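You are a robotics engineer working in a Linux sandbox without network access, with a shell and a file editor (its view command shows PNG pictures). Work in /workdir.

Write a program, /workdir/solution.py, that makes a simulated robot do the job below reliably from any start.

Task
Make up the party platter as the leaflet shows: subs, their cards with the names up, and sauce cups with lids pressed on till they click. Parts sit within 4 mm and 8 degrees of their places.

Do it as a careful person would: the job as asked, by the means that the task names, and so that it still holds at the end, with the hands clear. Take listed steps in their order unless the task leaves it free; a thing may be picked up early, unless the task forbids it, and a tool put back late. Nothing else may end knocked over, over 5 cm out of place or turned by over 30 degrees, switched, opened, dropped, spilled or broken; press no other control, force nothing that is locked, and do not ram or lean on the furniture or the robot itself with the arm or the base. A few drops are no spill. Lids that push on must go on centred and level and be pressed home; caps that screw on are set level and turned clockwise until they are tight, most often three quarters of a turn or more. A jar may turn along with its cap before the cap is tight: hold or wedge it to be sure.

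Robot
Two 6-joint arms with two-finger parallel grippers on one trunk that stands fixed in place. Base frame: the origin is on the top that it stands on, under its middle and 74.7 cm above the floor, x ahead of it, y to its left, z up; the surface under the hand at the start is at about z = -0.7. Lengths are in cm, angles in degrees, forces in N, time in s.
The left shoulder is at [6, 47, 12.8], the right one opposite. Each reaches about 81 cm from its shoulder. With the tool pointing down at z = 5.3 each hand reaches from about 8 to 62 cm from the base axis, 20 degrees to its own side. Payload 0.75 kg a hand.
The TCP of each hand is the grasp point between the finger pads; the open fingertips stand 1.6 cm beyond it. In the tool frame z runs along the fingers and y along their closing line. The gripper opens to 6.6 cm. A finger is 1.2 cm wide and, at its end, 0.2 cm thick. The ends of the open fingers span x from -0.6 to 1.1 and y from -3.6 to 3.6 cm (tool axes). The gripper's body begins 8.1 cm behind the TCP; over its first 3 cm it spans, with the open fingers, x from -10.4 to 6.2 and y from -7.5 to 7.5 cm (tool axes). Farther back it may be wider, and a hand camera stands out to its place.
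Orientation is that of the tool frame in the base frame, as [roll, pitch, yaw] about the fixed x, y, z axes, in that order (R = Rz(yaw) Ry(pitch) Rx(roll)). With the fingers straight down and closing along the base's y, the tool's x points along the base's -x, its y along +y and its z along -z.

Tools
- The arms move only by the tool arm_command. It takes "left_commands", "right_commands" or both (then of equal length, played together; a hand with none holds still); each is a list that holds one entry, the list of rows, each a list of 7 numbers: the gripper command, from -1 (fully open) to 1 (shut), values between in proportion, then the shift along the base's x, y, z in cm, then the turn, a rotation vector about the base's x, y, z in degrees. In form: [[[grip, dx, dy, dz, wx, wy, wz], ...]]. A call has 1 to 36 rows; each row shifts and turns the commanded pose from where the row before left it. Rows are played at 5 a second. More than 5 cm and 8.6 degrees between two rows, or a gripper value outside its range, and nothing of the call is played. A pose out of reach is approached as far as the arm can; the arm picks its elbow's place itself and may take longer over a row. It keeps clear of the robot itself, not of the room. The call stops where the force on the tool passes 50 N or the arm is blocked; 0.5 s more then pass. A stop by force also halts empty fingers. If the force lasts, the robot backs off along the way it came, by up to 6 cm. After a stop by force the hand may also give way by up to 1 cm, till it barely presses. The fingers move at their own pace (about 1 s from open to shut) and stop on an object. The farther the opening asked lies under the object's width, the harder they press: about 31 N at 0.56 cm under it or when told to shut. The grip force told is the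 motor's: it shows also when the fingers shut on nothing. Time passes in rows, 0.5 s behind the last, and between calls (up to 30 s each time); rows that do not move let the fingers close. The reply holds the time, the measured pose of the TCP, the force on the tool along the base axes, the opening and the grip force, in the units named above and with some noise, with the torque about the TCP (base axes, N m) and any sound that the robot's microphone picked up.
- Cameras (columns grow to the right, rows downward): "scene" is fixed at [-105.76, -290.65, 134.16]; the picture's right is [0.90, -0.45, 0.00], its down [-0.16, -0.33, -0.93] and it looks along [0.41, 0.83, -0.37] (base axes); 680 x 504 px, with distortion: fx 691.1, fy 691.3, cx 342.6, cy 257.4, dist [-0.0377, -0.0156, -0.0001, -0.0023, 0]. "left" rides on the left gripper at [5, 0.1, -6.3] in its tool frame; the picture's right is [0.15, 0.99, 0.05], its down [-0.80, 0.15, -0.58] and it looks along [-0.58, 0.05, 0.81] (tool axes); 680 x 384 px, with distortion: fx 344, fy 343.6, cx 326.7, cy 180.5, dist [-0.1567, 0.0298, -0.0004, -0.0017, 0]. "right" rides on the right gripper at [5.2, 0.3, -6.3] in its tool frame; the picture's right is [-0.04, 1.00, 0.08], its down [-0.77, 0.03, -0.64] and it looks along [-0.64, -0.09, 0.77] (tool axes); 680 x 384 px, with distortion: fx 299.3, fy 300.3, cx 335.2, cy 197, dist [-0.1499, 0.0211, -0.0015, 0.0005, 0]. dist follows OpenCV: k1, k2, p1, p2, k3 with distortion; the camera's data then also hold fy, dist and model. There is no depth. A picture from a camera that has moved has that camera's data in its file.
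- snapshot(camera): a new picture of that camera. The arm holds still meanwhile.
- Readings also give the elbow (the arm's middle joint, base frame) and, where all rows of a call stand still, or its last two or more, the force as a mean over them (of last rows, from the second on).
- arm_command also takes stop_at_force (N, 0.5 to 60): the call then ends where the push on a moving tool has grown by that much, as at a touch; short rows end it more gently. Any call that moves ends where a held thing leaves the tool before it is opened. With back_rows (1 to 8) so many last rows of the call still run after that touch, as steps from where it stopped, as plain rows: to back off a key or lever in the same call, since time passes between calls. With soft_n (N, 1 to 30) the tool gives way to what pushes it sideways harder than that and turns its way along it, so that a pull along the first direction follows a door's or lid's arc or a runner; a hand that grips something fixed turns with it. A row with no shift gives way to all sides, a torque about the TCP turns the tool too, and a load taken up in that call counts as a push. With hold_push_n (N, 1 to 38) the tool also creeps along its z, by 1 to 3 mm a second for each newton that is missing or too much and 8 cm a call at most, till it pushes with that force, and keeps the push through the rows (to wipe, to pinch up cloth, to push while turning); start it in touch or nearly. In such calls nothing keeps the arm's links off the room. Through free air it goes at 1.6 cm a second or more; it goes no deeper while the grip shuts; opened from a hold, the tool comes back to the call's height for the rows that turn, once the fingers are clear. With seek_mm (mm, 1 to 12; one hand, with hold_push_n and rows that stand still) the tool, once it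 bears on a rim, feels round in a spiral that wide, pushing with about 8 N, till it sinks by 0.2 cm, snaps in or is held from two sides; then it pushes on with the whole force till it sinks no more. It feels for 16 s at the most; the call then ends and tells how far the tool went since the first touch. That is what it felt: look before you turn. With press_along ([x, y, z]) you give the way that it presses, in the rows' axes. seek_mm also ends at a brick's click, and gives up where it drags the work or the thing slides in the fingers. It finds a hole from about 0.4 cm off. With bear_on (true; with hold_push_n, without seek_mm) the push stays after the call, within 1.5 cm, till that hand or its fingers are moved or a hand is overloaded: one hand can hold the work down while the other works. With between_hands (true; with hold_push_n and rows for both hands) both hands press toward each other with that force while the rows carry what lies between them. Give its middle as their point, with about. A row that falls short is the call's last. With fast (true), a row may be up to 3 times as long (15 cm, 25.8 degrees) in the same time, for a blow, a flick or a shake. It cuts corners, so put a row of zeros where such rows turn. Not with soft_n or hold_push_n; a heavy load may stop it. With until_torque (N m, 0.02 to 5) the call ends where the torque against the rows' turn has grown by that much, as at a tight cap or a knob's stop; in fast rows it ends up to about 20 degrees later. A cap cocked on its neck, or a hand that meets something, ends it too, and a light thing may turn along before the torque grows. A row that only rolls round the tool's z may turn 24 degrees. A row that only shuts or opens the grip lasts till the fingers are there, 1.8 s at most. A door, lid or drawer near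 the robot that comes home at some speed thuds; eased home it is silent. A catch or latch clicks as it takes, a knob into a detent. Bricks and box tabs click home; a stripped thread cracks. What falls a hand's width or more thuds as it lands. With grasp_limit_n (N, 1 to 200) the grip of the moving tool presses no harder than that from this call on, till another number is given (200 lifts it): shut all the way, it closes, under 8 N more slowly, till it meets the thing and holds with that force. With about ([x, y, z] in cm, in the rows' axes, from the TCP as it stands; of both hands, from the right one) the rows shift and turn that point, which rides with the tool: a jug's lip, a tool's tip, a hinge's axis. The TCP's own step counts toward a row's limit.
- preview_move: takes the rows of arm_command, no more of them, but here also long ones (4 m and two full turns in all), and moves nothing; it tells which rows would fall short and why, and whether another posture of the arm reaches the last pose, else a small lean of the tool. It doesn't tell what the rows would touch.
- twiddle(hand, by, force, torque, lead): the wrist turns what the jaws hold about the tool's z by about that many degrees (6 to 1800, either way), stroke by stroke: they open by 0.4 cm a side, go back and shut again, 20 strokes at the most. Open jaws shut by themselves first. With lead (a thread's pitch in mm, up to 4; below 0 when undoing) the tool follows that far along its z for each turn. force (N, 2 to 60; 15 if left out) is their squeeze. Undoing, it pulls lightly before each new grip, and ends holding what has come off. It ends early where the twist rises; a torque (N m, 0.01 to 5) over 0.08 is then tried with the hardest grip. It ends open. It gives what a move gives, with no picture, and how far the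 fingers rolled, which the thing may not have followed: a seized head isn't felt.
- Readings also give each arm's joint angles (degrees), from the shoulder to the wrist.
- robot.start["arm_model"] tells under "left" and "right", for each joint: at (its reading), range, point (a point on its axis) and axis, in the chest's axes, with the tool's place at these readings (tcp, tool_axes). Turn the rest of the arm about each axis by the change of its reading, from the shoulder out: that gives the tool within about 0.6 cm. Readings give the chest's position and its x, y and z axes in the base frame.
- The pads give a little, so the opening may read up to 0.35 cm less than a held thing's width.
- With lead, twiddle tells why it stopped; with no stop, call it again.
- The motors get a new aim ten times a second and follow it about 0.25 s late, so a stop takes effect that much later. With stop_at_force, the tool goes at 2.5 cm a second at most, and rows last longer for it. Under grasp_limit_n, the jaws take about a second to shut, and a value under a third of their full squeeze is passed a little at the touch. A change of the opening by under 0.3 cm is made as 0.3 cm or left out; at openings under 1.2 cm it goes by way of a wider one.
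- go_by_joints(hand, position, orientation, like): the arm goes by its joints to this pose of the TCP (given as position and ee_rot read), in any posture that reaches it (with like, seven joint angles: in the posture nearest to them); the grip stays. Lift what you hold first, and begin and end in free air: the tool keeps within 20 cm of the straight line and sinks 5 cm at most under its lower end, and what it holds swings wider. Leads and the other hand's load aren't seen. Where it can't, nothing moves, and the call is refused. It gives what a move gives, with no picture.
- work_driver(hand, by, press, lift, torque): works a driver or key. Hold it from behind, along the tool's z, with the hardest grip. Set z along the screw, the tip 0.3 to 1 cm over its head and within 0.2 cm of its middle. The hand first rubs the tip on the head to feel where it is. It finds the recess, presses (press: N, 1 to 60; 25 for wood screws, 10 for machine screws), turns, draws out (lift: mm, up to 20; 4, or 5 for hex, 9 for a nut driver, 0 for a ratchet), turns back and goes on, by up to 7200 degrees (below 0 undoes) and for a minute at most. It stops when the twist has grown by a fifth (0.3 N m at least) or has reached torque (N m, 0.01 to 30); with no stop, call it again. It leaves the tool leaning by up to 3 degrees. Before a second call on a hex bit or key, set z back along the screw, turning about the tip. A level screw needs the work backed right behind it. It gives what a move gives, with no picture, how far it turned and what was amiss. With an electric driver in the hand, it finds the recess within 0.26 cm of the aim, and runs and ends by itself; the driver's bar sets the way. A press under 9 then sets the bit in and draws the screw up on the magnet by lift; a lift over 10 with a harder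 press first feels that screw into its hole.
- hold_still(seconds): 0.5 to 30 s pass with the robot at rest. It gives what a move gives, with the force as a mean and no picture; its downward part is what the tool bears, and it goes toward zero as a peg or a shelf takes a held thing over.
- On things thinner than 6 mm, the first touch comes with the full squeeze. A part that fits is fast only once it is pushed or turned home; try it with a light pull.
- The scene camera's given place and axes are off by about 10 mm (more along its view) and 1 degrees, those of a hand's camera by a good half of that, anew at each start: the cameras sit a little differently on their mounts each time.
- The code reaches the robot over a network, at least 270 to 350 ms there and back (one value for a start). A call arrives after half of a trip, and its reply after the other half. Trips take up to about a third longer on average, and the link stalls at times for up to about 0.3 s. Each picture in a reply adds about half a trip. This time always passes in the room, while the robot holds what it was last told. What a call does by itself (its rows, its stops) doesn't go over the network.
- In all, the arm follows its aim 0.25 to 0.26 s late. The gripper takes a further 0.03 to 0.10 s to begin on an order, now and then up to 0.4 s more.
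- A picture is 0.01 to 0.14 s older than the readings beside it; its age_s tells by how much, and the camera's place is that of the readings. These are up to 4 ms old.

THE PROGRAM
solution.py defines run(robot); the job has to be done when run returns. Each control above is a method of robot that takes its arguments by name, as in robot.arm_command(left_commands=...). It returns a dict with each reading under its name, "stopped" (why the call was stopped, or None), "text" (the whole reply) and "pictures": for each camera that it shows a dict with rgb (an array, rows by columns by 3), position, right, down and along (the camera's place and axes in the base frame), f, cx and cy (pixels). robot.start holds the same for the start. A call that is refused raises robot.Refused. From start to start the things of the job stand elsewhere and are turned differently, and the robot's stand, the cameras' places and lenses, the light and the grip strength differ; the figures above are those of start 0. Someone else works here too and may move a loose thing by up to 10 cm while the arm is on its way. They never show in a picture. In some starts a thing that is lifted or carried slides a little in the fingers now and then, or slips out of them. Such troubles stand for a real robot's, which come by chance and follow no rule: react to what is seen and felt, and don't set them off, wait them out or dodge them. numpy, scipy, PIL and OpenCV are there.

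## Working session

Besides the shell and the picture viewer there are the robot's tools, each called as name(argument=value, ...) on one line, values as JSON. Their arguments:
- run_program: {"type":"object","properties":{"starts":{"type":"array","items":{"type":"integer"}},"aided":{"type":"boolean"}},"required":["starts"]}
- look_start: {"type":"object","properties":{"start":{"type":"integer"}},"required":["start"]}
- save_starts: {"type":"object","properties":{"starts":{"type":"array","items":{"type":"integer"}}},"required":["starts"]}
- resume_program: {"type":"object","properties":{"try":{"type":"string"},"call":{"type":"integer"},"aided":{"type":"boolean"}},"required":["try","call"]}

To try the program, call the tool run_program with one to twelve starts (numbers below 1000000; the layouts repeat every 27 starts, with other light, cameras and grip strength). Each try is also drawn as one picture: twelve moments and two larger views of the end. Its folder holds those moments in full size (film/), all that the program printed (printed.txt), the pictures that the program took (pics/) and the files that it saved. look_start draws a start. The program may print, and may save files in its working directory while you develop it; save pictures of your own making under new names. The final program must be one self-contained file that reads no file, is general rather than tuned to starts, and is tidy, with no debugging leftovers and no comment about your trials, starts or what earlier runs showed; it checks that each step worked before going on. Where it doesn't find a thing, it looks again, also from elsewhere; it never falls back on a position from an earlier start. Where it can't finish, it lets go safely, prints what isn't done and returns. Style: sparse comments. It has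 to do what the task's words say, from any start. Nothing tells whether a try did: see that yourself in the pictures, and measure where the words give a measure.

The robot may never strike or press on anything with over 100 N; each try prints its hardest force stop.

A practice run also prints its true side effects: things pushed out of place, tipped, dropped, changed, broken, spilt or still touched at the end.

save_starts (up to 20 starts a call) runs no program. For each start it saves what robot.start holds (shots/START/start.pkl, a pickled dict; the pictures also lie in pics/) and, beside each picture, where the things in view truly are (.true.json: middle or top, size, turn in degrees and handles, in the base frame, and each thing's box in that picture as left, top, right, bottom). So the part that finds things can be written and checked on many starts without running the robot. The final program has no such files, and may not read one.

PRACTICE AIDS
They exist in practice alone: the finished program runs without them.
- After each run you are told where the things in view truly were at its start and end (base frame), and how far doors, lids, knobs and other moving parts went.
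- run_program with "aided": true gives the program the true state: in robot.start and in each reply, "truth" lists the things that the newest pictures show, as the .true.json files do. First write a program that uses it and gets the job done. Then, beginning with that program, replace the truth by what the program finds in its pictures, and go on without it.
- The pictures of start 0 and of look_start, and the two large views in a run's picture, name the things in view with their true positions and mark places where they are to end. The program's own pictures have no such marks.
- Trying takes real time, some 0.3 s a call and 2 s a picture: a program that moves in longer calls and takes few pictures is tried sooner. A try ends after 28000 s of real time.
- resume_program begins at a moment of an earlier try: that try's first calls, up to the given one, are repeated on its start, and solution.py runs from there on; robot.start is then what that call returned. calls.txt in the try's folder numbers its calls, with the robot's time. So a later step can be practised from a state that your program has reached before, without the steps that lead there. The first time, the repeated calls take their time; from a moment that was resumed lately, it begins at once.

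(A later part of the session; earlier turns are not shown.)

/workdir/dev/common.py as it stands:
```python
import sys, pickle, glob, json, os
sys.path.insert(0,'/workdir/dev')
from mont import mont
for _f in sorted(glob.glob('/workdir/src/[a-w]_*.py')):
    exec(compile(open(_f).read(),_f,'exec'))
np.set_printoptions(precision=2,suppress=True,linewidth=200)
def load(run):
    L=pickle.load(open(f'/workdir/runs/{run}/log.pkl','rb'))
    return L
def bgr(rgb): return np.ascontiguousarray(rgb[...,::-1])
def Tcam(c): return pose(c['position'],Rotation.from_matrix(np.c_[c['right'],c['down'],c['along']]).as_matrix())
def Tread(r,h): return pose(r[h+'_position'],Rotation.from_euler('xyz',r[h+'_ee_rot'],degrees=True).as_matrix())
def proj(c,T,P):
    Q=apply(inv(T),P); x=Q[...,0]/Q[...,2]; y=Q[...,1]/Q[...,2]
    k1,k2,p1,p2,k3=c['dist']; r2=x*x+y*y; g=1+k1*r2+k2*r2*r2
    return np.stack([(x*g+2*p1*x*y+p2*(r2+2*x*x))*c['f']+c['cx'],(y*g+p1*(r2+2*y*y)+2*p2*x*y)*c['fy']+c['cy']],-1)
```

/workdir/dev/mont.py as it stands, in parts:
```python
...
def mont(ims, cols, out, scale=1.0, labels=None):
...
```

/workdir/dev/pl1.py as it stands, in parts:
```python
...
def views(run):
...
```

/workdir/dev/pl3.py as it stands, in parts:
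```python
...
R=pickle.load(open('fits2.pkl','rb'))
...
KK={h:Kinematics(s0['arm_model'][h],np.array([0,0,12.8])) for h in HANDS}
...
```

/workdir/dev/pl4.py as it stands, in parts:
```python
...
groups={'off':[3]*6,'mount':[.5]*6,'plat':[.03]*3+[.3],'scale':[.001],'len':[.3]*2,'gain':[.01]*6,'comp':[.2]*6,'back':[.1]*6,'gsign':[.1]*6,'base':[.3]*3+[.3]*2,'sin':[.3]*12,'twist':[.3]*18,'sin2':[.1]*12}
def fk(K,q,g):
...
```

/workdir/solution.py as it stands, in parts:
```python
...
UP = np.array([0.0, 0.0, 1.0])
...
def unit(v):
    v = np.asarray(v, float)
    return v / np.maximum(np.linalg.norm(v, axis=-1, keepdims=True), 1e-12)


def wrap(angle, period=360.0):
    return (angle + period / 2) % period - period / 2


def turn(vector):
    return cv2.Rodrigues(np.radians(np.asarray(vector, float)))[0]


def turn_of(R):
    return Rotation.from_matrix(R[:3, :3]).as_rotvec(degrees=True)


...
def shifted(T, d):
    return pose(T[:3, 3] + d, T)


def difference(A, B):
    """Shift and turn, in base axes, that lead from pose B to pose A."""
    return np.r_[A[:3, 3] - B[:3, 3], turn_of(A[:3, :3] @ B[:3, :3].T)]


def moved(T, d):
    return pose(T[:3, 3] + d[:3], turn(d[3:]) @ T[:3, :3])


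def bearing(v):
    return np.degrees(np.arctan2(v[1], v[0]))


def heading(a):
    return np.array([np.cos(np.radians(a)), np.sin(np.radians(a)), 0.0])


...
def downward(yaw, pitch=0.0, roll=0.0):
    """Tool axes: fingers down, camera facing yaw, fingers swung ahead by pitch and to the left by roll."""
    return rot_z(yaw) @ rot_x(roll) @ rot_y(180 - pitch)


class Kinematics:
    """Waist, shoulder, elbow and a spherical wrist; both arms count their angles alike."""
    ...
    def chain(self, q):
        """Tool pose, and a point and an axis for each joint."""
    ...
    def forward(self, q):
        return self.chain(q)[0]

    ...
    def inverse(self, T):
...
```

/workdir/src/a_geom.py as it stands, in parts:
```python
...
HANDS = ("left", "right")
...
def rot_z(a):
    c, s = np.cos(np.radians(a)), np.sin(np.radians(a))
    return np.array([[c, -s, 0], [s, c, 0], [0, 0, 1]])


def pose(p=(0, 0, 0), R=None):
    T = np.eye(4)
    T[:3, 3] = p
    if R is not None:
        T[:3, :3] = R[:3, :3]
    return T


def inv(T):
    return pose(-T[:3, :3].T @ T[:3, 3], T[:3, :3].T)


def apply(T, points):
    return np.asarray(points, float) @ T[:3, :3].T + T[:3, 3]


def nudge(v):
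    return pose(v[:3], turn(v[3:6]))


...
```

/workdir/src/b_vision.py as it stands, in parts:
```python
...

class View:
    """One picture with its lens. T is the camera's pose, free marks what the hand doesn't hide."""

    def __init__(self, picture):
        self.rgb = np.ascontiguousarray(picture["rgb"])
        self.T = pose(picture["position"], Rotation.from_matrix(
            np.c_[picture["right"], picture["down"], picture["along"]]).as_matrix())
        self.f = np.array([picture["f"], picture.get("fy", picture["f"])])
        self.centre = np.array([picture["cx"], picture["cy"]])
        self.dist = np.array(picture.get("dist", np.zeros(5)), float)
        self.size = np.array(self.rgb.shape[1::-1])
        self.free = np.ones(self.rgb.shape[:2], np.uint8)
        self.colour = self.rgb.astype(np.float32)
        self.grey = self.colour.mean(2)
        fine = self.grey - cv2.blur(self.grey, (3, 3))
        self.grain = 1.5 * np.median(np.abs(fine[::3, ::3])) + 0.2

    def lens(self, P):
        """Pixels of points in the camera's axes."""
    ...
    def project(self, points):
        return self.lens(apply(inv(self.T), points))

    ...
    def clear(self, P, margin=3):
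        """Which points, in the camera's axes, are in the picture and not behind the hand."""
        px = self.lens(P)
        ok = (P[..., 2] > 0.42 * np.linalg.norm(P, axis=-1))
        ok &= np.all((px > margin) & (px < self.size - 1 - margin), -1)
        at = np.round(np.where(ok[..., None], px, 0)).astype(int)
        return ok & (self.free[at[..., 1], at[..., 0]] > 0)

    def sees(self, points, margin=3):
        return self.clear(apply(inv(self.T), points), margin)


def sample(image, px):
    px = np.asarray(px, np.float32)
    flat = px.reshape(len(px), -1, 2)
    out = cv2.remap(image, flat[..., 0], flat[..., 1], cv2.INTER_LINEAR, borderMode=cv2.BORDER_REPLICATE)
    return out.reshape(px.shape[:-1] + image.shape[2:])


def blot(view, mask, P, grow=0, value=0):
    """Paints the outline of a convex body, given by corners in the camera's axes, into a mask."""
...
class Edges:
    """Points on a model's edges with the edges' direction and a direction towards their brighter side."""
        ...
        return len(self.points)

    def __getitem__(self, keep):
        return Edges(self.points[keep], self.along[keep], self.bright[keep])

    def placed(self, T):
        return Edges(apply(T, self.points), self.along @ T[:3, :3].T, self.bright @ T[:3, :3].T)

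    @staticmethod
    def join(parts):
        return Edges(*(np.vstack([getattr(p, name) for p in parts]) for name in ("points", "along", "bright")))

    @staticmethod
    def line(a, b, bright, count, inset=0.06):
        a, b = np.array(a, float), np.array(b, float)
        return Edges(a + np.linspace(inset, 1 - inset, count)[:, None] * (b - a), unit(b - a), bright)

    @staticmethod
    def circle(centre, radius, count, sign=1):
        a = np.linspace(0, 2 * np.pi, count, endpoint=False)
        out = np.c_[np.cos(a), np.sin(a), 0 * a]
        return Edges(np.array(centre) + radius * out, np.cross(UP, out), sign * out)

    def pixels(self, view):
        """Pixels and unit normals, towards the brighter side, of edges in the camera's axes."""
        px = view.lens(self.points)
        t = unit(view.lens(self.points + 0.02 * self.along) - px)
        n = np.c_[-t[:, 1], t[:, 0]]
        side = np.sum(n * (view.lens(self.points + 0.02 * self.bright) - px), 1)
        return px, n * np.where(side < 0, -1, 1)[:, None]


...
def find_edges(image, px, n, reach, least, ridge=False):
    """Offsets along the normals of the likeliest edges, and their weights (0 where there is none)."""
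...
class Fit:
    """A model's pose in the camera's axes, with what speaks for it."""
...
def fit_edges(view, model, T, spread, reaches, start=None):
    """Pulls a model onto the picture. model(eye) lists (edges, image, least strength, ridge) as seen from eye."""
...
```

```bash
cd /workdir/dev && export OMP_NUM_THREADS=1 && cat > fg1.py <<'E'
from pl4 import *
groups['base']=[1]*3+[.5]*2; groups['off']=[1.5,.7,.7,3,2,3]
names=['off','mount','plat','scale','base']
CAL={}
for (st,h),(P,s,M,G) in R.items():
    K=KK[h]; G=[g for g in G if g[4]>140 and g[5]>0.95]
    Ls=[np.linalg.cholesky(g[3]/10+1e-6*np.eye(6)).T for g in G]
    sig=np.concatenate([groups[n] for n in names]); cut=np.cumsum([len(groups[n]) for n in names])[:-1]
    def res(p):
        g=dict(zip(names,np.split(p*sig,cut)))
        r=[]; Pp=P@nudge([*g['plat'][:3],0,0,g['plat'][3]]); ss=s+g['scale'][0]; Mm=M@nudge(g['mount'])
        for x,L in zip(G,Ls):
            T=inv(fk(K,x[1]+g['off'],g)@Mm)@Pp; T[:3,3]/=ss
            d=inv(x[2])@T; r.append(L@np.r_[d[:3,3],np.degrees(cv2.Rodrigues(d[:3,:3])[0].ravel())])
        return np.r_[np.ravel(r),p]
    p=least_squares(res,np.zeros(len(sig)),method='lm').x; g=dict(zip(names,np.split(p*sig,cut)))
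    CAL[st,h]=g
pickle.dump(CAL,open('cal.pkl','wb'))
FV={}
for st in (0,3,5,10,13,24):
    out,P,s=views(f'006_start{st}')
    for h in HANDS:
        K,M,V=out[h]
        vs=[V[i] for i in (0,1,2,3)]
        for v in vs: v.free=np.ones_like(v.free)
        FV[st,h]=(M@nudge(CAL[st,h]['mount']),vs)
pickle.dump(FV,open('/tmp/fv.pkl','wb'))
E
python3 fg1.py; cat > fg2.py <<'E'
from pl1 import *
FV=pickle.load(open('/tmp/fv.pkl','rb'))
p0=np.array([0.6,0.2,1.2,2.0, 0,1.6, -0.6,0,-1.6,0.3]*2+[0]*12,float)
def fing(p,w):
    E=[]
    for s,a in ((1,p[:10]),(-1,p[10:20])):
        f=lambda x,y,z:(x,s*(y+w/2),z)
        E+=[Edges.line(f(a[0],a[1],1.6),f(a[2],a[3],-2.),(1,s,1),16,0.1),Edges.line(f(.5,a[4],a[5]),f(-.4,a[4],a[5]),(0,-s,1),6,0.15),Edges.line(f(a[6],a[7],1.6),f(a[8],a[9],-4.),(0,-s,0),16)]
    return Edges.join(E)
p=p0.copy()
for reach in (25,20,12,8,5,3,3):
    obs=[]
    for k,(M,vs) in enumerate(FV.values()):
        for v in vs:
            e=fing(p,v.w).placed(inv(pose(R=rot_z(p[20+k]))@M)); px,n=e.pixels(v); off,w=find_edges(v.grey,px,n,reach,8); w=w*v.clear(e.points)
            if v.w<3: w[16:22]=0; w[54:60]=0
            obs.append((k,M,v,px+off[:,None]*n,n,w))
    def res(p): return np.concatenate([np.sum((v.lens(apply(inv(pose(R=rot_z(p[20+k]))@M),fing(p,v.w).points))-t)*n,1)*w for k,M,v,t,n,w in obs]+[(p-p0)*1.0])
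    sol=least_squares(res,p,loss='cauchy',f_scale=reach/4,max_nfev=6); p=sol.x
    print(reach,p[:10],p[10:20],p[20:],np.median(np.abs(sol.fun)))
ims=[]
for k,M,v,t,n,w in obs[::5][:9]:
    im=bgr(v.rgb); im=(255*(im/255)**0.6).astype(np.uint8)
    for q in v.lens(apply(inv(pose(R=rot_z(p[20+k]))@M),fing(p,v.w).points)): cv2.circle(im,tuple(np.round(q).astype(int)),1,(0,0,255),-1)
    ims.append(im)
mont(ims,3,'/tmp/m.png')
E
python3 fg2.py
```

```text
25 [ 0.79  0.29  1.39  2.09  0.01  1.6  -0.56  0.12 -1.59  0.38] [ 0.76  0.28  1.38  2.09 -0.01  1.6  -0.57  0.09 -1.6   0.36] [ 0.  0. -0.  0. -0.  0. -0.  0. -0. -0.  0.  0.] 0.9890849849141305
20 [ 0.95  0.02  1.65  1.69  0.01  1.6  -0.14  0.01 -2.08  0.57] [ 0.74  0.35  1.48  1.89 -0.01  1.59 -0.24  0.   -2.16  0.51] [ 0.25 -0.57 -0.66  0.08 -1.34 -0.2  -0.73 -0.25 -0.79 -1.38 -0.19  0.11] 0.37281272643099506
12 [ 0.92  0.06  1.62  1.73  0.01  1.6  -0.1  -0.   -2.13  0.58] [ 0.77  0.3   1.49  1.87 -0.01  1.59 -0.18 -0.01 -2.2   0.53] [ 0.4  -0.39 -0.52  0.18 -1.12 -0.06 -0.54 -0.1  -0.62 -1.18  0.01  0.33] 0.34900274138527954
8 [ 0.91  0.08  1.61  1.74  0.01  1.61 -0.11 -0.   -2.12  0.58] [ 0.78  0.27  1.51  1.84 -0.01  1.6  -0.18 -0.01 -2.19  0.53] [ 0.51 -0.3  -0.43  0.26 -1.01  0.04 -0.43  0.   -0.51 -1.07  0.12  0.57] 0.3416542690433196
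5 [ 0.89  0.11  1.6   1.76  0.01  1.61 -0.12 -0.   -2.12  0.57] [ 0.81  0.23  1.53  1.81 -0.01  1.6  -0.17 -0.01 -2.17  0.53] [ 0.64 -0.23 -0.3   0.37 -0.87  0.17 -0.29  0.14 -0.37 -0.93  0.25  0.85] 0.3242209218308936
3 [ 0.88  0.13  1.58  1.79  0.01  1.62 -0.12 -0.   -2.12  0.56] [ 0.83  0.2   1.55  1.79 -0.01  1.6  -0.16 -0.01 -2.15  0.54] [ 0.75 -0.22 -0.19  0.48 -0.75  0.3  -0.16  0.27 -0.24 -0.79  0.37  1.23] 0.28173207474060014
3 [ 0.88  0.13  1.58  1.79  0.01  1.62 -0.12 -0.   -2.12  0.56] [ 0.83  0.2   1.55  1.79 -0.01  1.6  -0.16 -0.01 -2.14  0.53] [ 0.77 -0.18 -0.17  0.49 -0.74  0.32 -0.14  0.28 -0.22 -0.77  0.39  1.32] 0.2779201601184864
```

View /tmp/m.png

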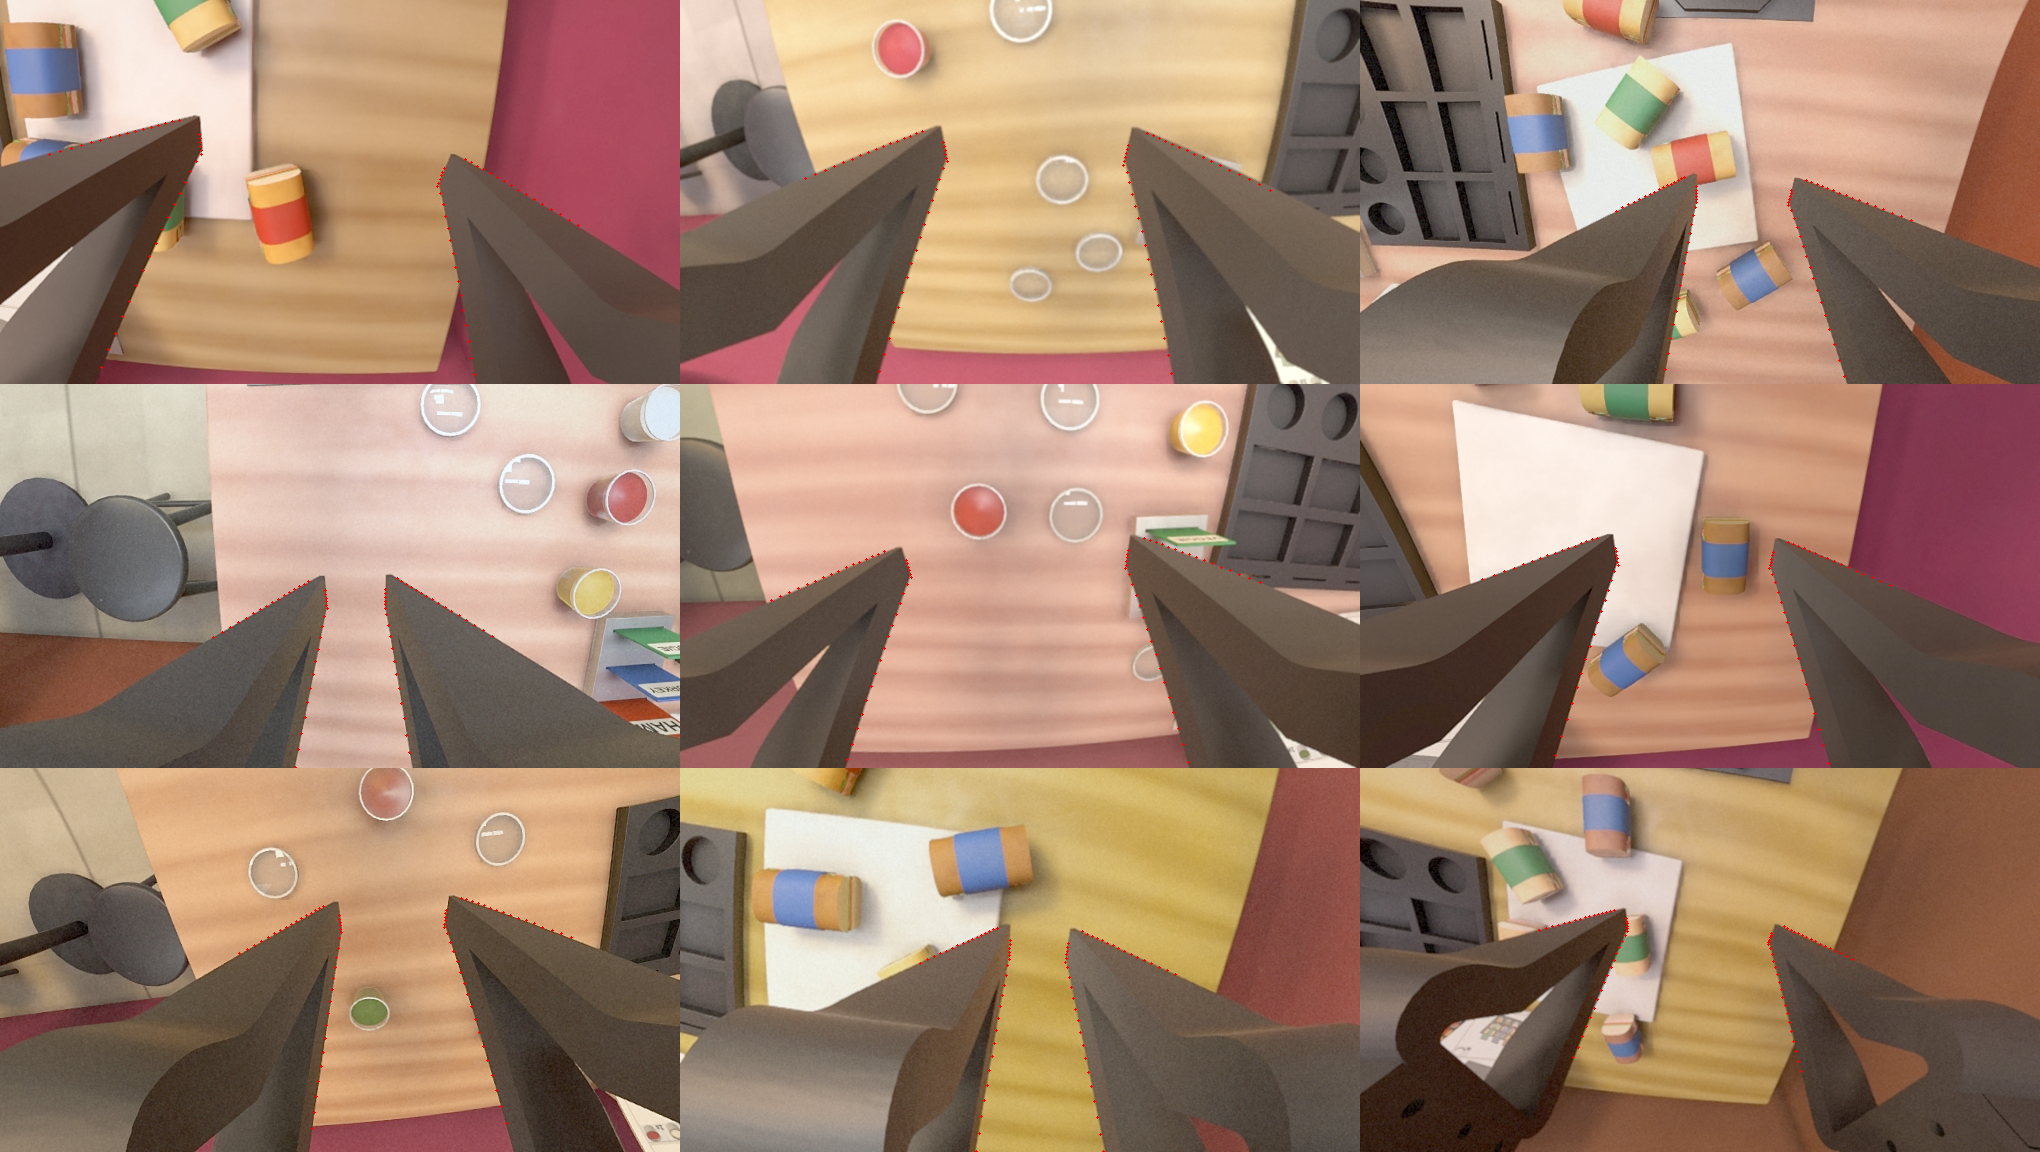

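```bash
cd /workdir && python3 - <<'E'
import re
s=open('src/b_vision.py').read()
s=s.replace('''        self.colour = self.rgb.astype(np.float32)
        self.grey = self.colour.mean(2)
        fine = self.grey - cv2.blur(self.grey, (3, 3))
        self.grain = 1.5 * np.median(np.abs(fine[::3, ::3])) + 0.2
''','''        grey = self.rgb.astype(np.float32).mean(2)
        self.grey = as_bytes(grey)
        self.grain = 1.5 * np.median(np.abs(grey - cv2.blur(grey, (3, 3)))[::3, ::3]) + 0.2
        self.layers = {}

    def layer(self, make, *args):
        key = (make.__name__, args)
        if key not in self.layers:
            self.layers[key] = as_bytes(make(self.rgb.astype(np.float32), *args))
        return self.layers[key]
''')
s=s.replace('class View:','''def as_bytes(image):
    return np.clip(image + 0.5, 0, 255).astype(np.uint8)


class View:''')
s=s.replace("return out.reshape(px.shape[:-1] + image.shape[2:])","return out.reshape(px.shape[:-1] + image.shape[2:]).astype(np.float32)")
s=s.replace('''    def placed(self, T):
''','''    def scaled(self, factor):
        return Edges(self.points * factor, self.along, self.bright)

    def facing(self, eye):
        return np.sum(unit(eye - self.points) * self.bright, 1)

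    def placed(self, T):
''')
s=s.replace('''    def pixels(self, view):''','''    @staticmethod
    def rectangle(centre, half, density):
        (x, y, z), (a, b) = centre, half
        return Edges.join(
            [Edges.line((x - a, y + s * b, z), (x + a, y + s * b, z), (0, s, 0), int(density * a) + 1) for s in (1, -1)]
            + [Edges.line((x + s * a, y - b, z), (x + s * a, y + b, z), (s, 0, 0), int(density * b) + 1,
                          0.06 if b > 1 else 0.5) for s in (1, -1)])

    def pixels(self, view):''')
open('src/b_vision.py','w').write(s)
E
cat > src/c_arm.py <<'E'


# ---------------------------------------------------------------- arms

OPEN = 6.6
TIP = np.array([0.35, 0.0, 1.6])
# Cross-sections of a finger: z, least and greatest x, and inner and outer face beyond half the opening.
FINGER = [(1.61, -0.14, 0.86, 0.0, 0.17), (-2.5, -1.6, 1.66, 0.4, 2.02), (-3.1, -1.8, 1.8, 0.45, 3.1),
          (-4.0, -2.13, 2.0, 0.55, 3.75), (-5.5, -2.7, 2.2, 0.7, 3.9), (-8.1, -2.9, 2.2, 0.9, 4.2)]


def finger_bodies(width):
    for side in (1, -1):
        rings = [[(x, side * (y + width / 2), z) for x in (x0, x1) for y in (y0, y1)] for z, x0, x1, y0, y1 in FINGER]
        for a, b in zip(rings, rings[1:]):
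            yield np.array(a + b)


def finger_edges(width):
    parts = []
    for side in (1, -1):
        for a, b, bright, count in (((0.855, 0.165, 1.6), (1.565, 1.79, -2.0), (1, 1, 1), 20),
                                    ((0.7, 0.0, 1.61), (0.0, 0.0, 1.61), (0, -1, 1), 5),
                                    ((-0.14, -0.005, 1.6), (-2.13, 0.545, -4.0), (0, -1, 0), 20)):
            ends = (np.array([a, b]) + [0, width / 2, 0]) * [1, side, 1]
            parts.append(Edges.line(*ends, np.array(bright) * [1, side, 1], count))
    return Edges.join(parts)


class Blocked(Exception):
    pass


class Arm:
    """Moves one arm in true coordinates, making up for its joint errors and its friction."""

    # Spread of the joint offsets, the base's shift and tilt, and the camera's shift and turn.
    SPREAD = np.array([1.5, 0.8, 0.8, 3, 2, 3] + [0.6, 0.4, 0.3, 0.4, 0.4] + [0.6] * 3 + [0.5] * 3)
    JOINTS = [0, 1, 3, 4, 5, 6]

    def __init__(self, robot, name):
        self.robot, self.name = robot, name
        start = robot.start
        model, chest = start["arm_model"][name], np.array(start["chest position"])
        self.kin = Kinematics(model, chest)
        self.side = np.sign(self.kin.shoulder[1])
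        tool = pose(np.array(model["tcp"]) + chest, Rotation.from_matrix(np.array(model["tool_axes"]).T).as_matrix())
        self.signs = np.sign(np.sum(self.kin.chain(self.kin.inverse(tool))[2] * np.array(model["axis"])[self.JOINTS], 1))
        picture = start["pictures"].get(name) or robot.snapshot(camera=name)["pictures"][name]
        self.given_mount = inv(tool) @ View(picture).T
        self.set_errors(np.zeros(len(self.SPREAD)))
        self.read(start)
        self.aim = self.q.copy()
        self.asked = self.width
        self.drag = np.array([0.28, 0.28, 0.55, 0.7, 0.15, 0.4])
        self.doubt = np.tile(np.diag([0.5, 0.04]), (6, 1, 1))
        self.load = None

    def set_errors(self, errors):
        self.errors = errors
        about = pose(self.kin.shoulder)
        self.base = about @ nudge([*errors[6:11], 0]) @ inv(about)
        self.mount = self.given_mount @ nudge(errors[11:])

    def true(self, q):
        return self.base @ self.kin.forward(q + self.errors[:6])

    def motor(self, T):
        return self.kin.inverse(inv(self.base) @ T) - self.errors[:6]

    def reaches(self, T, slack=0.7):
        return self.kin.reaches(inv(self.base) @ T, slack, 7.0)

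    def drawn_in(self, T, slack=0.9):
        """The pose, moved level towards the shoulder as far as needed to be in reach."""
        w = T[:3, 3] - T[:3, 2] * self.kin.hand - apply(self.base, self.kin.shoulder)
        most = np.sqrt(max((self.kin.upper + self.kin.fore - slack) ** 2 - w[2] ** 2, 100))
        return shifted(T, -heading(bearing(w)) * max(np.hypot(*w[:2]) - most, 0))

    @property
    def T(self):
        return self.true(self.q)

    def read(self, reply):
        self.reply = reply
        q = self.signs * np.array(reply[self.name + "_joint angles"])[self.JOINTS]
        T, points, axes = self.kin.chain(q)
        J = np.radians(np.cross(axes, T[:3, 3] - points)).T
        miss = np.array(reply[self.name + "_position"]) - T[:3, 3]
        self.q = q + J.T @ np.linalg.solve(J @ J.T + 0.15 * np.eye(3), miss)
        self.width = reply[self.name + "_gripper_width"]
        self.force = np.array(reply[self.name + "_ft_force"])

    def send(self, steps, **options):
        grip = float(np.clip(1 - 2 * self.asked / OPEN, -1, 1))
        rows = [[grip, *map(float, step)] for step in steps]
        self.read(self.robot.arm_command(**{self.name + "_commands": [rows]}, **options))
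        return not self.reply["stopped"] and "out of reach" not in self.reply["text"]

    def lose_aim(self):
        self.aim = self.q.copy()
        self.doubt[:, 0, 0] += 1.0

    def follow(self, path, rest=1, free=True, **options):
        """Plays poses one a row. Each joint is led by its drag, which free moves keep measuring."""
        q, aim, way, run = self.q, self.aim, np.zeros(6), np.zeros(6)
        last, steps = self.kin.forward(aim), []
        for T in path:
            goal = self.motor(T)
            go = np.abs(goal - q) > 0.03
            run = np.where(go & (np.sign(goal - q) != way), 0, run) + go * np.abs(goal - q)
            way = np.where(go, np.sign(goal - q), way)
            q = np.where(go, goal, q)
            aim = np.where(go, goal + way * self.drag, aim)
            now = self.kin.forward(aim)
            step = difference(now, last)
            pieces = int(max(np.linalg.norm(step[:3]) / 4.95, np.linalg.norm(step[3:]) / 8.5)) + 1
            steps += [step / pieces] * pieces
            last = now
        steps += [np.zeros(6)] * rest
        for k in range(0, len(steps), 36):
            if not self.send(steps[k:k + 36], **options):
                self.lose_aim()
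                raise Blocked(self.reply["stopped"] or "out of reach")
        self.aim = aim
        if free:
            self.learn_drag(way * (run > 0.25))

    def learn_drag(self, way):
        for j in np.flatnonzero(way):
            self.doubt[j] += np.diag([0.004, 0.0005])
            h = np.array([1, -way[j]])
            gain = self.doubt[j] @ h / (h @ self.doubt[j] @ h + 0.002)
            change = gain * (self.q[j] - self.aim[j] + way[j] * self.drag[j])
            self.aim[j] += change[0]
            self.drag[j] = np.clip(self.drag[j] + change[1], 0.02, 2.0)
            self.doubt[j] -= np.outer(gain, h @ self.doubt[j])

    def line(self, A, B, step=3.0):
        d = difference(B, A)
        count = int(max(np.linalg.norm(d[:3]) / step, np.linalg.norm(d[3:]) / 7)) + 1
        return [moved(A, d * k / count) for k in range(1, count + 1)]

    def arc(self, A, B, step=4.2):
        """A way on which the wrist swings round the shoulder while the tool turns about the vertical."""
        qa, qb = self.motor(A), self.motor(B)
        about = (qb[0] - qa[0]) - (qb[5] - qa[5])
        M = B[:3, :3] @ A[:3, :3].T
        yaw = about + wrap(bearing([M[0, 0] + M[1, 1], M[1, 0] - M[0, 1]]) - about)
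        lean = turn_of(rot_z(-yaw) @ M)
        wrists = [T[:3, 3] - T[:3, 2] * self.kin.hand - self.kin.shoulder for T in (A, B)]
        a, b = (np.array([bearing(w), np.hypot(*w[:2]), w[2]]) for w in wrists)

        def at(t):
            swing, out, up = a + t * (b - a)
            R = rot_z(t * yaw) @ turn(t * lean) @ A[:3, :3]
            return pose(self.kin.shoulder + heading(swing) * out + up * UP + R[:, 2] * self.kin.hand, R)

        probe = [at(t) for t in np.linspace(0, 1, 9)]
        d = np.array([difference(n, p) for p, n in zip(probe, probe[1:])])
        count = int(8 * max(np.linalg.norm(d[:, :3], axis=1).max() / step, np.linalg.norm(d[:, 3:], axis=1).max() / 7.8)) + 1
        return [at(k / count) for k in range(1, count + 1)]

    def glide(self, T, step=3.0, **options):
        self.follow(self.line(self.T, T, step), **options)

    def settle(self, T, within=0.06, tries=3):
        for _ in range(tries):
            d = difference(T, self.T)
            if np.linalg.norm(d[:3] * [1, 1, 0.5]) < within and np.linalg.norm(d[3:]) < 8 * within:
                break
            self.follow([T], rest=2)

    def jaws(self, width, force=None):
        self.asked = width
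        self.send([np.zeros(6)], **({"grasp_limit_n": force} if force else {}))

    def look(self):
        view = View(self.robot.snapshot(camera=self.name)["pictures"][self.name])
        view.hand, view.width = self.name, self.width
        view.q = self.kin.inverse(view.T @ inv(self.given_mount))
        return self.locate(view)

    def locate(self, view):
        view.tool = self.true(view.q)
        view.T = view.tool @ self.mount
        view.free = np.ones_like(view.free)
        for body in finger_bodies(view.width):
            blot(view, view.free, apply(inv(self.mount), body), 5)
        return view

    def spot(self, swing, out, z, yaw=0.0, pitch=-12.0):
        """A pose given round the shoulder; swing and yaw count towards the other arm."""
        return pose(self.kin.shoulder * [1, 1, 0] + heading(-self.side * swing) * out + z * UP,
                    downward(-self.side * (swing + yaw), pitch))

    def aimed_at(self, point, distance, R):
        """The pose with axes R that has the point in view just beyond the fingertips."""
        eye = self.mount[:3, 3]
        return pose(point - R @ (eye + distance * unit(np.array([1.6, 0, 1.6]) - eye)), R)
E
cat > src/d_platter.py <<'E'


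# ---------------------------------------------------------------- platter and calibration

class Platter:
    """Its frame lies in the middle of its top, with y towards the card slots. Sizes are for scale 1."""

    HALF, HEIGHT, DEPTH = (16.0, 12.63), 1.78, 1.265
    POCKETS = [[(x, y, 0) for y in (6.093, -1.265)] for x in (-10.32, 0, 10.32)]
    SLOTS = [(x, 11.167, 0) for x in (-10.32, 0, 10.32)]
    WELLS = [(7.79 * k, -8.948, 0) for k in (-1.5, -0.5, 0.5, 1.5)]
    RIM = Edges.rectangle((0, 0, 0), HALF, 2.5)
    FOOT = Edges.rectangle((0, 0, -HEIGHT), HALF, 2.5)
    HOLLOWS = Edges.join([Edges.rectangle(c, (4.584, 3.005), 2.5) for c in sum(POCKETS, [])]
                         + [Edges.circle(c, 2.577, 24) for c in WELLS])
    SLITS = Edges.join([Edges.rectangle(c, (3.25, 0.172), 2.5) for c in SLOTS])

    def __init__(self, T, scale):
        self.T, self.scale = T, scale

    def outline(self, view):
        rim, foot = self.RIM.scaled(self.scale), self.FOOT.scaled(self.scale)
        return lambda eye: [(Edges.join([rim[rim.facing(eye) < 0], foot[foot.facing(eye) > 0]]),
                             view.layer(not_black), 12, False)]

    def model(self, view):
        rim, hollows, slits = (e.scaled(self.scale) for e in (self.RIM, self.HOLLOWS, self.SLITS))
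        return lambda eye: [(Edges.join([rim[rim.facing(eye) < 0], hollows[hollows.facing(eye) < -0.12], slits]),
                             view.grey, 1 + 1.5 * view.grain, False)]

    def lock(self, view, guess, spread=(2, 2, 1.5, 3, 3, 5), tries=8):
        """Fits the platter in a view from a rough guess of its pose."""
        T = inv(view.T) @ guess
        best = fit_edges(view, self.model(view), T, spread, (14, 9, 6, 4, 3))
        random = np.random.default_rng(0)
        for k in range(tries):
            if best.share > 0.9:
                break
            start = T @ nudge(random.normal(size=6) * spread * min(0.1 * k, 0.5))
            start = fit_edges(view, self.outline(view), T, spread, (35, 22, 14, 8), start).T
            fit = fit_edges(view, self.model(view), T, spread, (12, 8, 5, 3, 3), start)
            best = max(best, fit, key=lambda f: f.hits * f.share)
        return best


def not_black(rgb):
    return np.minimum(2 * rgb.max(2) - rgb.min(2), 170)


def level_grid(x, y, z, pitch):
    X, Y = np.meshgrid(np.arange(*x, pitch), np.arange(*y, pitch), indexing="ij")
    return np.stack([X, Y, np.full_like(X, z)], -1)


def search_platter(view, scale, top):
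    """Looks for a black oblong on the table and fits the platter to it, each way round."""
    pitch = 0.6
    grid = level_grid((0, 80), (-60, 60), top, pitch)
    seen = view.sees(grid)
    tone = sample(view.layer(not_black), view.project(grid))
    black = (seen * np.clip((135 - tone) / 25, -1, 1)).astype(np.float32)
    around = level_grid((-23.4, 23.5), (-23.4, 23.5), 0, pitch)
    guesses = []
    for yaw in range(0, 180, 6):
        beyond = (np.abs(around @ rot_z(yaw))[..., :2] - np.multiply(Platter.HALF, scale)).max(2)
        score = cv2.filter2D(black, -1, np.where(beyond < 0, 1.0, -1.5 * (beyond < 3)), borderType=cv2.BORDER_CONSTANT)
        guesses.append((score.max(), yaw, grid[np.unravel_index(score.argmax(), score.shape)]))
    _, yaw, centre = max(guesses, key=lambda g: g[0])
    platter, best = Platter(None, scale), Fit(None)
    for extra in (0, 180, 90, 270):
        fit = platter.lock(view, pose(centre, rot_z(yaw + extra)), (3, 3, 3, 4, 4, 8), 4)
        best = max(best, fit, key=lambda f: f.share * (f.hits > 120))
        if best.share > 0.93:
            break
    return best


def measure_mount(arm, views):
    """Fits of the fingers in the given views; they tie the camera to the fingertips."""
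    shifts = np.array(list(itertools.product(np.arange(-1.6, 1.61, 0.16), repeat=3)))
    score = 0
    for view in views:
        edges = finger_edges(view.width)[::3].placed(inv(arm.given_mount))
        n = edges.pixels(view)[1]
        px = view.lens(edges.points + shifts[:, None])
        image = view.layer(not_black)
        score = score + sum(sample(image, px + d * n) - sample(image, px - d * n) for d in (3, 7)).sum(1)
    start = pose(shifts[score.argmax()]) @ inv(arm.given_mount)
    fits = []
    for view in views:
        view.free = np.ones_like(view.free)
        fit = fit_edges(view, lambda eye: [(finger_edges(view.width), view.grey, 8, False)],
                        start, (0.3, 0.3, 0.3, 1, 1, 1), (10, 6, 4, 3))
        if fit.share > 0.6:
            fits.append(fit)
    return fits


def twists(frame, points, axes):
    """Nudges of a frame for a degree about each of the axes through the points."""
    return np.c_[np.radians(np.cross(axes, frame[:3, 3] - points)) @ frame[:3, :3], axes @ frame[:3, :3]].T


def slides(frame, axes):
    return np.c_[axes @ frame[:3, :3], 0 * axes].T


def calibrate(arms, platter, sights, fingers):
    """Solves for both arms' errors and the platter's pose and scale. Returns each sight's misfit."""
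    n = len(Arm.SPREAD)
    spread = np.r_[Arm.SPREAD, Arm.SPREAD, 1e3, 1e3, 0.6, 1e3, 0.06]
    for _ in range(5):
        now = np.r_[arms[0].errors, arms[1].errors, 0, 0, platter.T[2, 3] - 1.2, 0, platter.scale - 0.96]
        H, g, misfits = np.diag(spread ** -2), -now * spread ** -2, []

        def add(fit, seen, expected, J, factor=1.0):
            gone = inv(seen) @ expected
            miss = np.r_[gone[:3, 3], turn_of(gone)]
            W = np.linalg.inv(np.linalg.inv(fit.information * factor + 1e-6 * np.eye(6))
                              + np.diag([0.02] * 3 + [0.04] * 3) ** 2)
            misfit = miss @ W @ miss
            W /= 1 + misfit / 25
            H[:] += J.T @ W @ J
            g[:] -= J.T @ W @ miss
            return misfit

        for k, arm in enumerate(arms):
            for fit in fingers[arm.name]:
                J, axes = np.zeros((6, len(g))), arm.mount[:3, :3].T
                J[:, k * n + 11:k * n + n] = -np.c_[slides(pose(), axes), twists(pose(), arm.mount[:3, 3], axes)]
                add(fit, fit.T, inv(arm.mount), J, 0.05)
        for view, fit, scale in sights:
            k = HANDS.index(view.hand)
            arm, P = arms[k], platter.T
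            tool, points, axes = arm.kin.chain(view.q + arm.errors[:6])
            camera = arm.base @ tool @ arm.mount
            J = np.zeros((6, len(g)))
            J[:, k * n:k * n + n] = -np.c_[
                twists(P, apply(arm.base, points), axes @ arm.base[:3, :3].T), slides(P, np.eye(3)),
                twists(P, arm.kin.shoulder, np.eye(3)[:2]), slides(P, camera[:3, :3].T),
                twists(P, camera[:3, 3], camera[:3, :3].T)]
            J[:, -5:-1] = np.eye(6)[:, [0, 1, 2, 5]]
            J[:3, -1] = inv(fit.T)[:3, 3] / scale
            misfits.append(add(fit, pose(fit.T[:3, 3] * platter.scale / scale, fit.T), inv(camera) @ P, J, 0.1))
        step = np.linalg.solve(H, g)
        for k, arm in enumerate(arms):
            arm.set_errors(arm.errors + step[k * n:k * n + n])
        platter.T = platter.T @ nudge([*step[-5:-2], 0, 0, step[-2]])
        platter.scale += step[-1]
    return misfits
E
cat > src/x_survey.py <<'E'


class Job:
    def __init__(self, robot):
        self.arms = [Arm(robot, name) for name in HANDS]
        self.views = []
        self.platter = None

    def look_from(self, arm, T):
        arm.follow(arm.arc(arm.T, T))
        self.views.append(arm.look())
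        return self.views[-1]

    def get_bearings(self):
        fingers, sights = {name: [] for name in HANDS}, []
        for arm in self.arms:
            arm.glide(arm.drawn_in(shifted(arm.T, max(24 - arm.T[2, 3], 0) * UP)))
            for width, swing in ((2.5, 5), (4.5, -10), (OPEN, -25)):
                arm.asked = width
                self.look_from(arm, arm.spot(swing, 28, 27, 20))
            fingers[arm.name] = measure_mount(arm, self.views[-3:])
            print(arm.name, 'fingers', [(f.hits, round(f.share, 2)) for f in fingers[arm.name]])
        platter = Platter(pose((38, 0, 1.2)), 0.96)
        calibrate(self.arms, platter, sights, fingers)

        def note(view, fit):
            print(view.hand, fit.hits, round(fit.share, 2), end=' ')
            if fit.hits > 100 and fit.share > 0.85:
                if not sights:
                    T = view.T @ fit.T
                    platter.T = pose(T[:3, 3], rot_z(bearing(T[:3, 0])))
                sights.append((view, fit, platter.scale))
                print(np.round(calibrate(self.arms, platter, sights, fingers))[-3:], round(platter.scale, 4), end='')
            print()

        for arm in self.arms:
            first = len(self.views)
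            for swing, out, z in ((-15, 42, 24), (10, 42, 24), (20, 28, 29), (32, 42, 24), (50, 28, 29),
                                  (55, 42, 24), (75, 28, 29), (95, 28, 26), (80, 42, 24)):
                self.look_from(arm, arm.spot(swing, out, z))
            for k in (4, 5, 3, 6, 8, 2):
                view = arm.locate(self.views[first + k])
                if any(v.hand == arm.name for v, _, _ in sights):
                    note(view, platter.lock(view, platter.T, tries=3))
                else:
                    note(view, search_platter(view, platter.scale, platter.T[2, 3]))
            centre = platter.T[:3, 3]
            towards = bearing(centre - arm.kin.shoulder)
            for yaw, pitch, roll, distance in ((-85, 0, 15, 24), (-45, 20, -10, 21), (-10, -8, 20, 27), (0, 25, 0, 26),
                                               (15, 0, -20, 20), (50, 15, 10, 25), (90, -5, -15, 21), (130, -15, -10, 24)):
                T = arm.drawn_in(arm.aimed_at(centre, distance, downward(towards - arm.side * yaw, pitch, -arm.side * roll)), 2.5)
                if arm.reaches(T):
                    view = self.look_from(arm, T)
                    note(view, platter.lock(view, platter.T))
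                else:
                    print('no reach', yaw, arm.motor(T))
            T = arm.drawn_in(pose([centre[0] + 4, centre[1] + arm.side * 5, 20], downward(0, 22)), 2)
            self.look_from(arm, T)
            arm.follow(arm.arc(arm.T, arm.spot(-25, 28, 27, 20)))
        self.platter = platter
        print(np.round(calibrate(self.arms, platter, sights, fingers)))
        for view in self.views:
            self.arms[HANDS.index(view.hand)].locate(view)


import pickle, time
def run(robot):
    np.set_printoptions(precision=2, suppress=True, linewidth=200)
    truth = {}
    moves = []
    class Spy:
        start = robot.start
        def __getattr__(s, n):
            def f(**k):
                r = getattr(robot, n)(**k)
                for t in r.get('truth') or []: truth[t['name'], tuple(t['centre'])] = t
                if r['stopped']: print('STOP', r['text'])
                return r
            return f
    old = Arm.follow
    def follow(self, path, *a, **k):
        q0 = self.q.copy(); d0 = self.drag.copy()
        old(self, path, *a, **k)
        moves.append((self.name, q0, self.motor(path[-1]), self.q.copy(), self.aim.copy(), d0, difference(self.T, path[-1])))
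    Arm.follow = follow
    job = Job(Spy())
    try:
        job.get_bearings()
        print(job.platter.T[:3, 3], bearing(job.platter.T[:3, 0]), job.platter.scale * 32, robot.start['truth'][0])
        for a in job.arms: print(a.errors, a.drag)
        print('move err', np.abs([m[-1] for m in moves]).mean(0), 'cpu', time.process_time())
    finally:
        pickle.dump(dict(views=[{k: v for k, v in v.__dict__.items() if k not in ('layers', 'grey')} for v in job.views], truth=list(truth.values()), moves=moves,
                     platter=job.platter and (job.platter.T, job.platter.scale), errors=[a.errors for a in job.arms], start=robot.start), open('log.pkl', 'wb'))
E
cat src/[a-d]_*.py src/x_survey.py > solution.py
```

```text
(no output)
```

run_program(starts=[0,16], aided=true)

```text
start 0: the program ran to its end; ended at 132 s after 88 calls; force stops 0; side effects: none; picture: runs/007_start0/film.png
truly, at the start (base frame, cm): party platter middle [35.4, -4.3, 0.1], turned -88.0 degrees; ham sub middle [12.6, -1.2, 1.8], turned 5.0 degrees; ham sub middle [44.1, 43.9, 2.3], turned -166.0 degrees; ham card middle [41.7, -28.9, 3.6], turned -102.0 degrees; turkey sub middle [31.3, 20.2, 3.0], turned 2.0 degrees; turkey sub middle [41.3, 20.1, 3.0], turned 88.0 degrees; turkey card middle [51.0, -30.9, 3.6], turned -102.0 degrees; veggie sub middle [43.7, 31.0, 3.0], turned 176.0 degrees; veggie sub middle [24.3, 34.8, 3.0], turned 32.0 degrees; veggie card middle [46.3, -29.9, 3.6], turned -102.0 degrees; marinara sauce cup middle [28.2, -60.7, 1.0], turned -17.0 degrees; garlic sauce cup middle [19.7, -35.0, 1.0], turned -59.0 degrees; pesto sauce cup middle [17.9, -9.0, 1.0], turned -93.0 degrees; sauce lid middle [25.4, -48.9, -0.2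], turned -170.0 degrees; sauce lid middle [59.9, -48.9, -0.2], turned 13.0 degrees; sauce lid middle [43.5, -44.8, -0.2], turned -66.0 degrees
truly, at the end (base frame, cm): party platter middle [35.4, -4.3, 0.1], turned -88.0 degrees; ham sub middle [12.6, -1.2, 1.8], turned 5.0 degrees; ham sub middle [44.1, 43.9, 2.3], turned -166.0 degrees; ham card middle [41.7, -28.9, 3.6], turned -102.0 degrees; turkey sub middle [31.3, 20.2, 3.0], turned 2.0 degrees; turkey sub middle [41.3, 20.1, 3.0], turned 88.0 degrees; turkey card middle [51.0, -30.9, 3.6], turned -102.0 degrees; veggie sub middle [43.7, 31.0, 3.0], turned 176.0 degrees; veggie sub middle [24.3, 34.8, 3.0], turned 32.0 degrees; veggie card middle [46.3, -29.9, 3.6], turned -102.0 degrees; marinara sauce cup middle [28.2, -60.7, 1.0], turned -17.0 degrees; garlic sauce cup middle [19.7, -35.0, 1.0], turned -59.0 degrees; pesto sauce cup middle [17.9, -9.0, 1.0], turned -93.0 degrees; honey mustard sauce cup middle [18.8, -26.7, 1.0], turned -168.0 degrees; sauce lid middle [25.4, -48.9, -0.2], turned -170.0 degrees; sauce lid middle [59.9, -48.9, -0.2], turned 13.0 degrees
left fingers [(80, 0.92), (83, 0.95), (83, 0.95)]
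right fingers [(84, 0.95), (86, 0.97), (73, 0.82)]
left 257 1.0 [0.] 0.9789
left 272 1.0 [0. 0.] 0.9953
left 51 1.0 
left 159 1.0 [0. 0. 1.] 0.9958
left 179 1.0 [1. 1. 1.] 0.9971
left 21 1.0 
left 248 1.0 [1. 1. 0.] 0.9987
left 238 1.0 [1. 0. 1.] 1.0007
left 252 0.98 [1. 1. 2.] 1.0007
left 281 1.0 [1. 2. 0.] 1.0007
left 216 1.0 [2. 1. 0.] 1.0007
left 233 0.97 [1. 0. 1.] 1.0006
left 188 0.98 [0. 1. 1.] 1.0003
left 149 0.96 [2. 1. 3.] 1.0003
right 280 1.0 [1. 3. 0.] 1.0003
right 287 0.99 [3. 0. 0.] 1.0004
right 148 1.0 [1. 1. 0.] 1.0
right 178 1.0 [1. 1. 0.] 0.9999
right 164 1.0 [1. 0. 1.] 0.9996
right 86 1.0 
right 273 1.0 [0. 1. 0.] 0.9996
right 239 1.0 [2. 0. 2.] 0.9992
right 272 1.0 [0. 2. 1.] 0.999
right 273 0.93 [2. 1. 2.] 0.9984
right 221 1.0 [2. 1. 1.] 0.9983
right 222 0.98 [2. 1. 1.] 0.9983
right 219 1.0 [1. 1. 2.] 0.9983
right 162 0.99 [1. 3. 1.] 0.9983
[1. 2. 2. 2. 1. 1. 1. 1. 1. 2. 1. 3. 1. 1. 2. 0. 2. 1. 1. 2. 2. 1. 1. 3. 1.]
[35.47 -3.99  0.91] -87.56605780899379 31.946086531158326 {'name': 'party platter', 'centre': [35.4, -4.3, 0.1], 'size': [32.0, 25.2, 1.8], 'yaw': -88.0, 'tilt': 0, 'foot_top_z': [-0.7, 1.0]}
[-0.22 -0.24 -0.55  2.39  1.85  2.42  0.04 -0.16 -0.17  0.22  0.55 -0.2  -0.13  0.09 -0.08 -0.18  0.52] [0.1  0.4  0.77 0.23 0.02 0.55]
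[ 0.67  0.02  0.93 -0.67 -2.87  1.53 -0.04  0.16  0.24  0.11 -0.09 -0.03  0.2   1.19 -0.03 -0.14  0.2 ] [0.19 0.41 0.55 0.24 0.02 0.39]
move err [0.15 0.18 0.32 0.65 0.54 0.41] cpu 2.944171962

start 16: the program ran to its end; ended at 132 s after 88 calls; force stops 0; side effects: none; picture: runs/007_start16/film.png
truly, at the start (base frame, cm): party platter middle [31.2, -19.5, 0.4], turned -175.0 degrees; ham sub middle [13.3, 7.2, 2.0], turned -101.0 degrees; ham sub middle [18.5, 25.6, 3.2], turned -117.0 degrees; ham card middle [50.4, -34.5, 3.6], turned 109.0 degrees; turkey sub middle [28.0, 21.2, 3.2], turned 23.0 degrees; turkey sub middle [34.1, 29.4, 3.2], turned -129.0 degrees; turkey card middle [42.2, -37.4, 3.6], turned 109.0 degrees; veggie sub middle [39.8, 12.3, 3.2], turned -97.0 degrees; veggie sub middle [31.0, 9.2, 3.2], turned -160.0 degrees; veggie card middle [46.3, -36.0, 3.6], turned 109.0 degrees; marinara sauce cup middle [37.1, -55.3, 1.3], turned -98.0 degrees; garlic sauce cup middle [44.5, -59.8, 1.3], turned 75.0 degrees; pesto sauce cup middle [30.6, -37.9, 1.3], turned 17.0 degrees; honey mustard sauce cup middle [47.7, -49.6, 1.3], turned -54.0 degrees; sauce lid middle [32.8, -63.3, 0.1], turned 78.0 degrees; sauce lid middle [59.0, -64.0, 0.1], turned -71.0 degrees
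truly, at the end (base frame, cm): party platter middle [31.2, -19.5, 0.4], turned -175.0 degrees; ham sub middle [13.3, 7.2, 2.0], turned -101.0 degrees; ham sub middle [18.5, 25.6, 3.2], turned -117.0 degrees; ham card middle [50.4, -34.5, 3.6], turned 109.0 degrees; turkey sub middle [28.0, 21.2, 3.2], turned 23.0 degrees; turkey sub middle [34.1, 29.4, 3.2], turned -129.0 degrees; turkey card middle [42.2, -37.4, 3.6], turned 109.0 degrees; veggie sub middle [39.8, 12.3, 3.2], turned -97.0 degrees; veggie sub middle [31.0, 9.2, 3.2], turned -160.0 degrees; veggie card middle [46.3, -36.0, 3.6], turned 109.0 degrees; marinara sauce cup middle [37.1, -55.3, 1.3], turned -98.0 degrees; garlic sauce cup middle [44.5, -59.8, 1.3], turned 75.0 degrees; pesto sauce cup middle [30.6, -37.9, 1.3], turned 17.0 degrees; honey mustard sauce cup middle [47.7, -49.6, 1.3], turned -54.0 degrees; sauce lid middle [32.8, -63.3, 0.1], turned 78.0 degrees; sauce lid middle [59.0, -64.0, 0.1], turned -71.0 degrees
left fingers [(87, 0.97), (72, 0.8), (90, 1.0)]
right fingers [(83, 0.92), (87, 0.97), (81, 0.9)]
left 142 0.89 [0.] 0.9219
left 139 0.91 [0. 0.] 0.9202
left 49 1.0 
left 266 0.89 [0. 0. 0.] 0.9165
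left 222 0.89 [0. 0. 0.] 0.9163
left 24 1.0 
left 216 0.96 [0. 0. 0.] 0.9166
left 184 0.9 [0. 0. 0.] 0.9164
left 270 0.89 [1. 0. 0.] 0.9165
left 251 0.92 [1. 0. 1.] 0.9172
left 242 0.92 [0. 1. 1.] 0.9172
left 219 0.95 [1. 1. 1.] 0.9166
left 207 0.99 [1. 1. 1.] 0.917
left 172 1.0 [1. 0. 0.] 0.9169
right 331 1.0 [0. 0. 0.] 0.917
right 239 1.0 [0. 1. 0.] 0.9169
right 197 1.0 [1. 0. 0.] 0.9171
right 269 1.0 [0. 0. 0.] 0.9173
right 124 1.0 [0. 0. 1.] 0.9179
right 223 1.0 [0. 1. 1.] 0.9175
right 303 1.0 [1. 0. 0.] 0.9176
right 273 1.0 [1. 1. 1.] 0.9174
right 296 0.98 [0. 1. 0.] 0.9174
right 286 1.0 [1. 0. 1.] 0.9174
right 258 1.0 [0. 1. 0.] 0.9173
right 281 1.0 [1. 1. 1.] 0.9172
right 252 0.95 [1. 1. 1.] 0.9173
right 231 1.0 [2. 1. 1.] 0.9173
[0. 0. 0. 0. 2. 1. 0. 1. 1. 1. 0. 1. 1. 1. 0. 0. 1. 1. 0. 2. 0. 1. 1. 2. 1. 1.]
[ 31.19 -19.71   1.06] -175.2700271804187 29.355154844058685 {'name': 'party platter', 'centre': [31.2, -19.5, 0.4], 'size': [29.4, 23.2, 1.6], 'yaw': -175.0, 'tilt': 0, 'foot_top_z': [-0.4, 1.3]}
[-0.15  0.14 -0.04 -0.13 -0.19 -1.26  0.07 -0.14  0.15  0.13  0.03 -0.3  -0.23  0.91 -0.15  0.12 -0.08] [1.56 1.97 0.61 0.48 0.02 1.25]
[ 0.87 -0.21  0.3  -3.32 -0.35  1.47 -0.07  0.14 -0.12  0.03  0.22 -0.09  0.17  0.61  0.03  0.26  0.58] [0.17 0.14 0.39 0.15 0.02 0.37]
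move err [0.24 0.35 0.35 0.67 0.63 0.65] cpu 3.816855483
```

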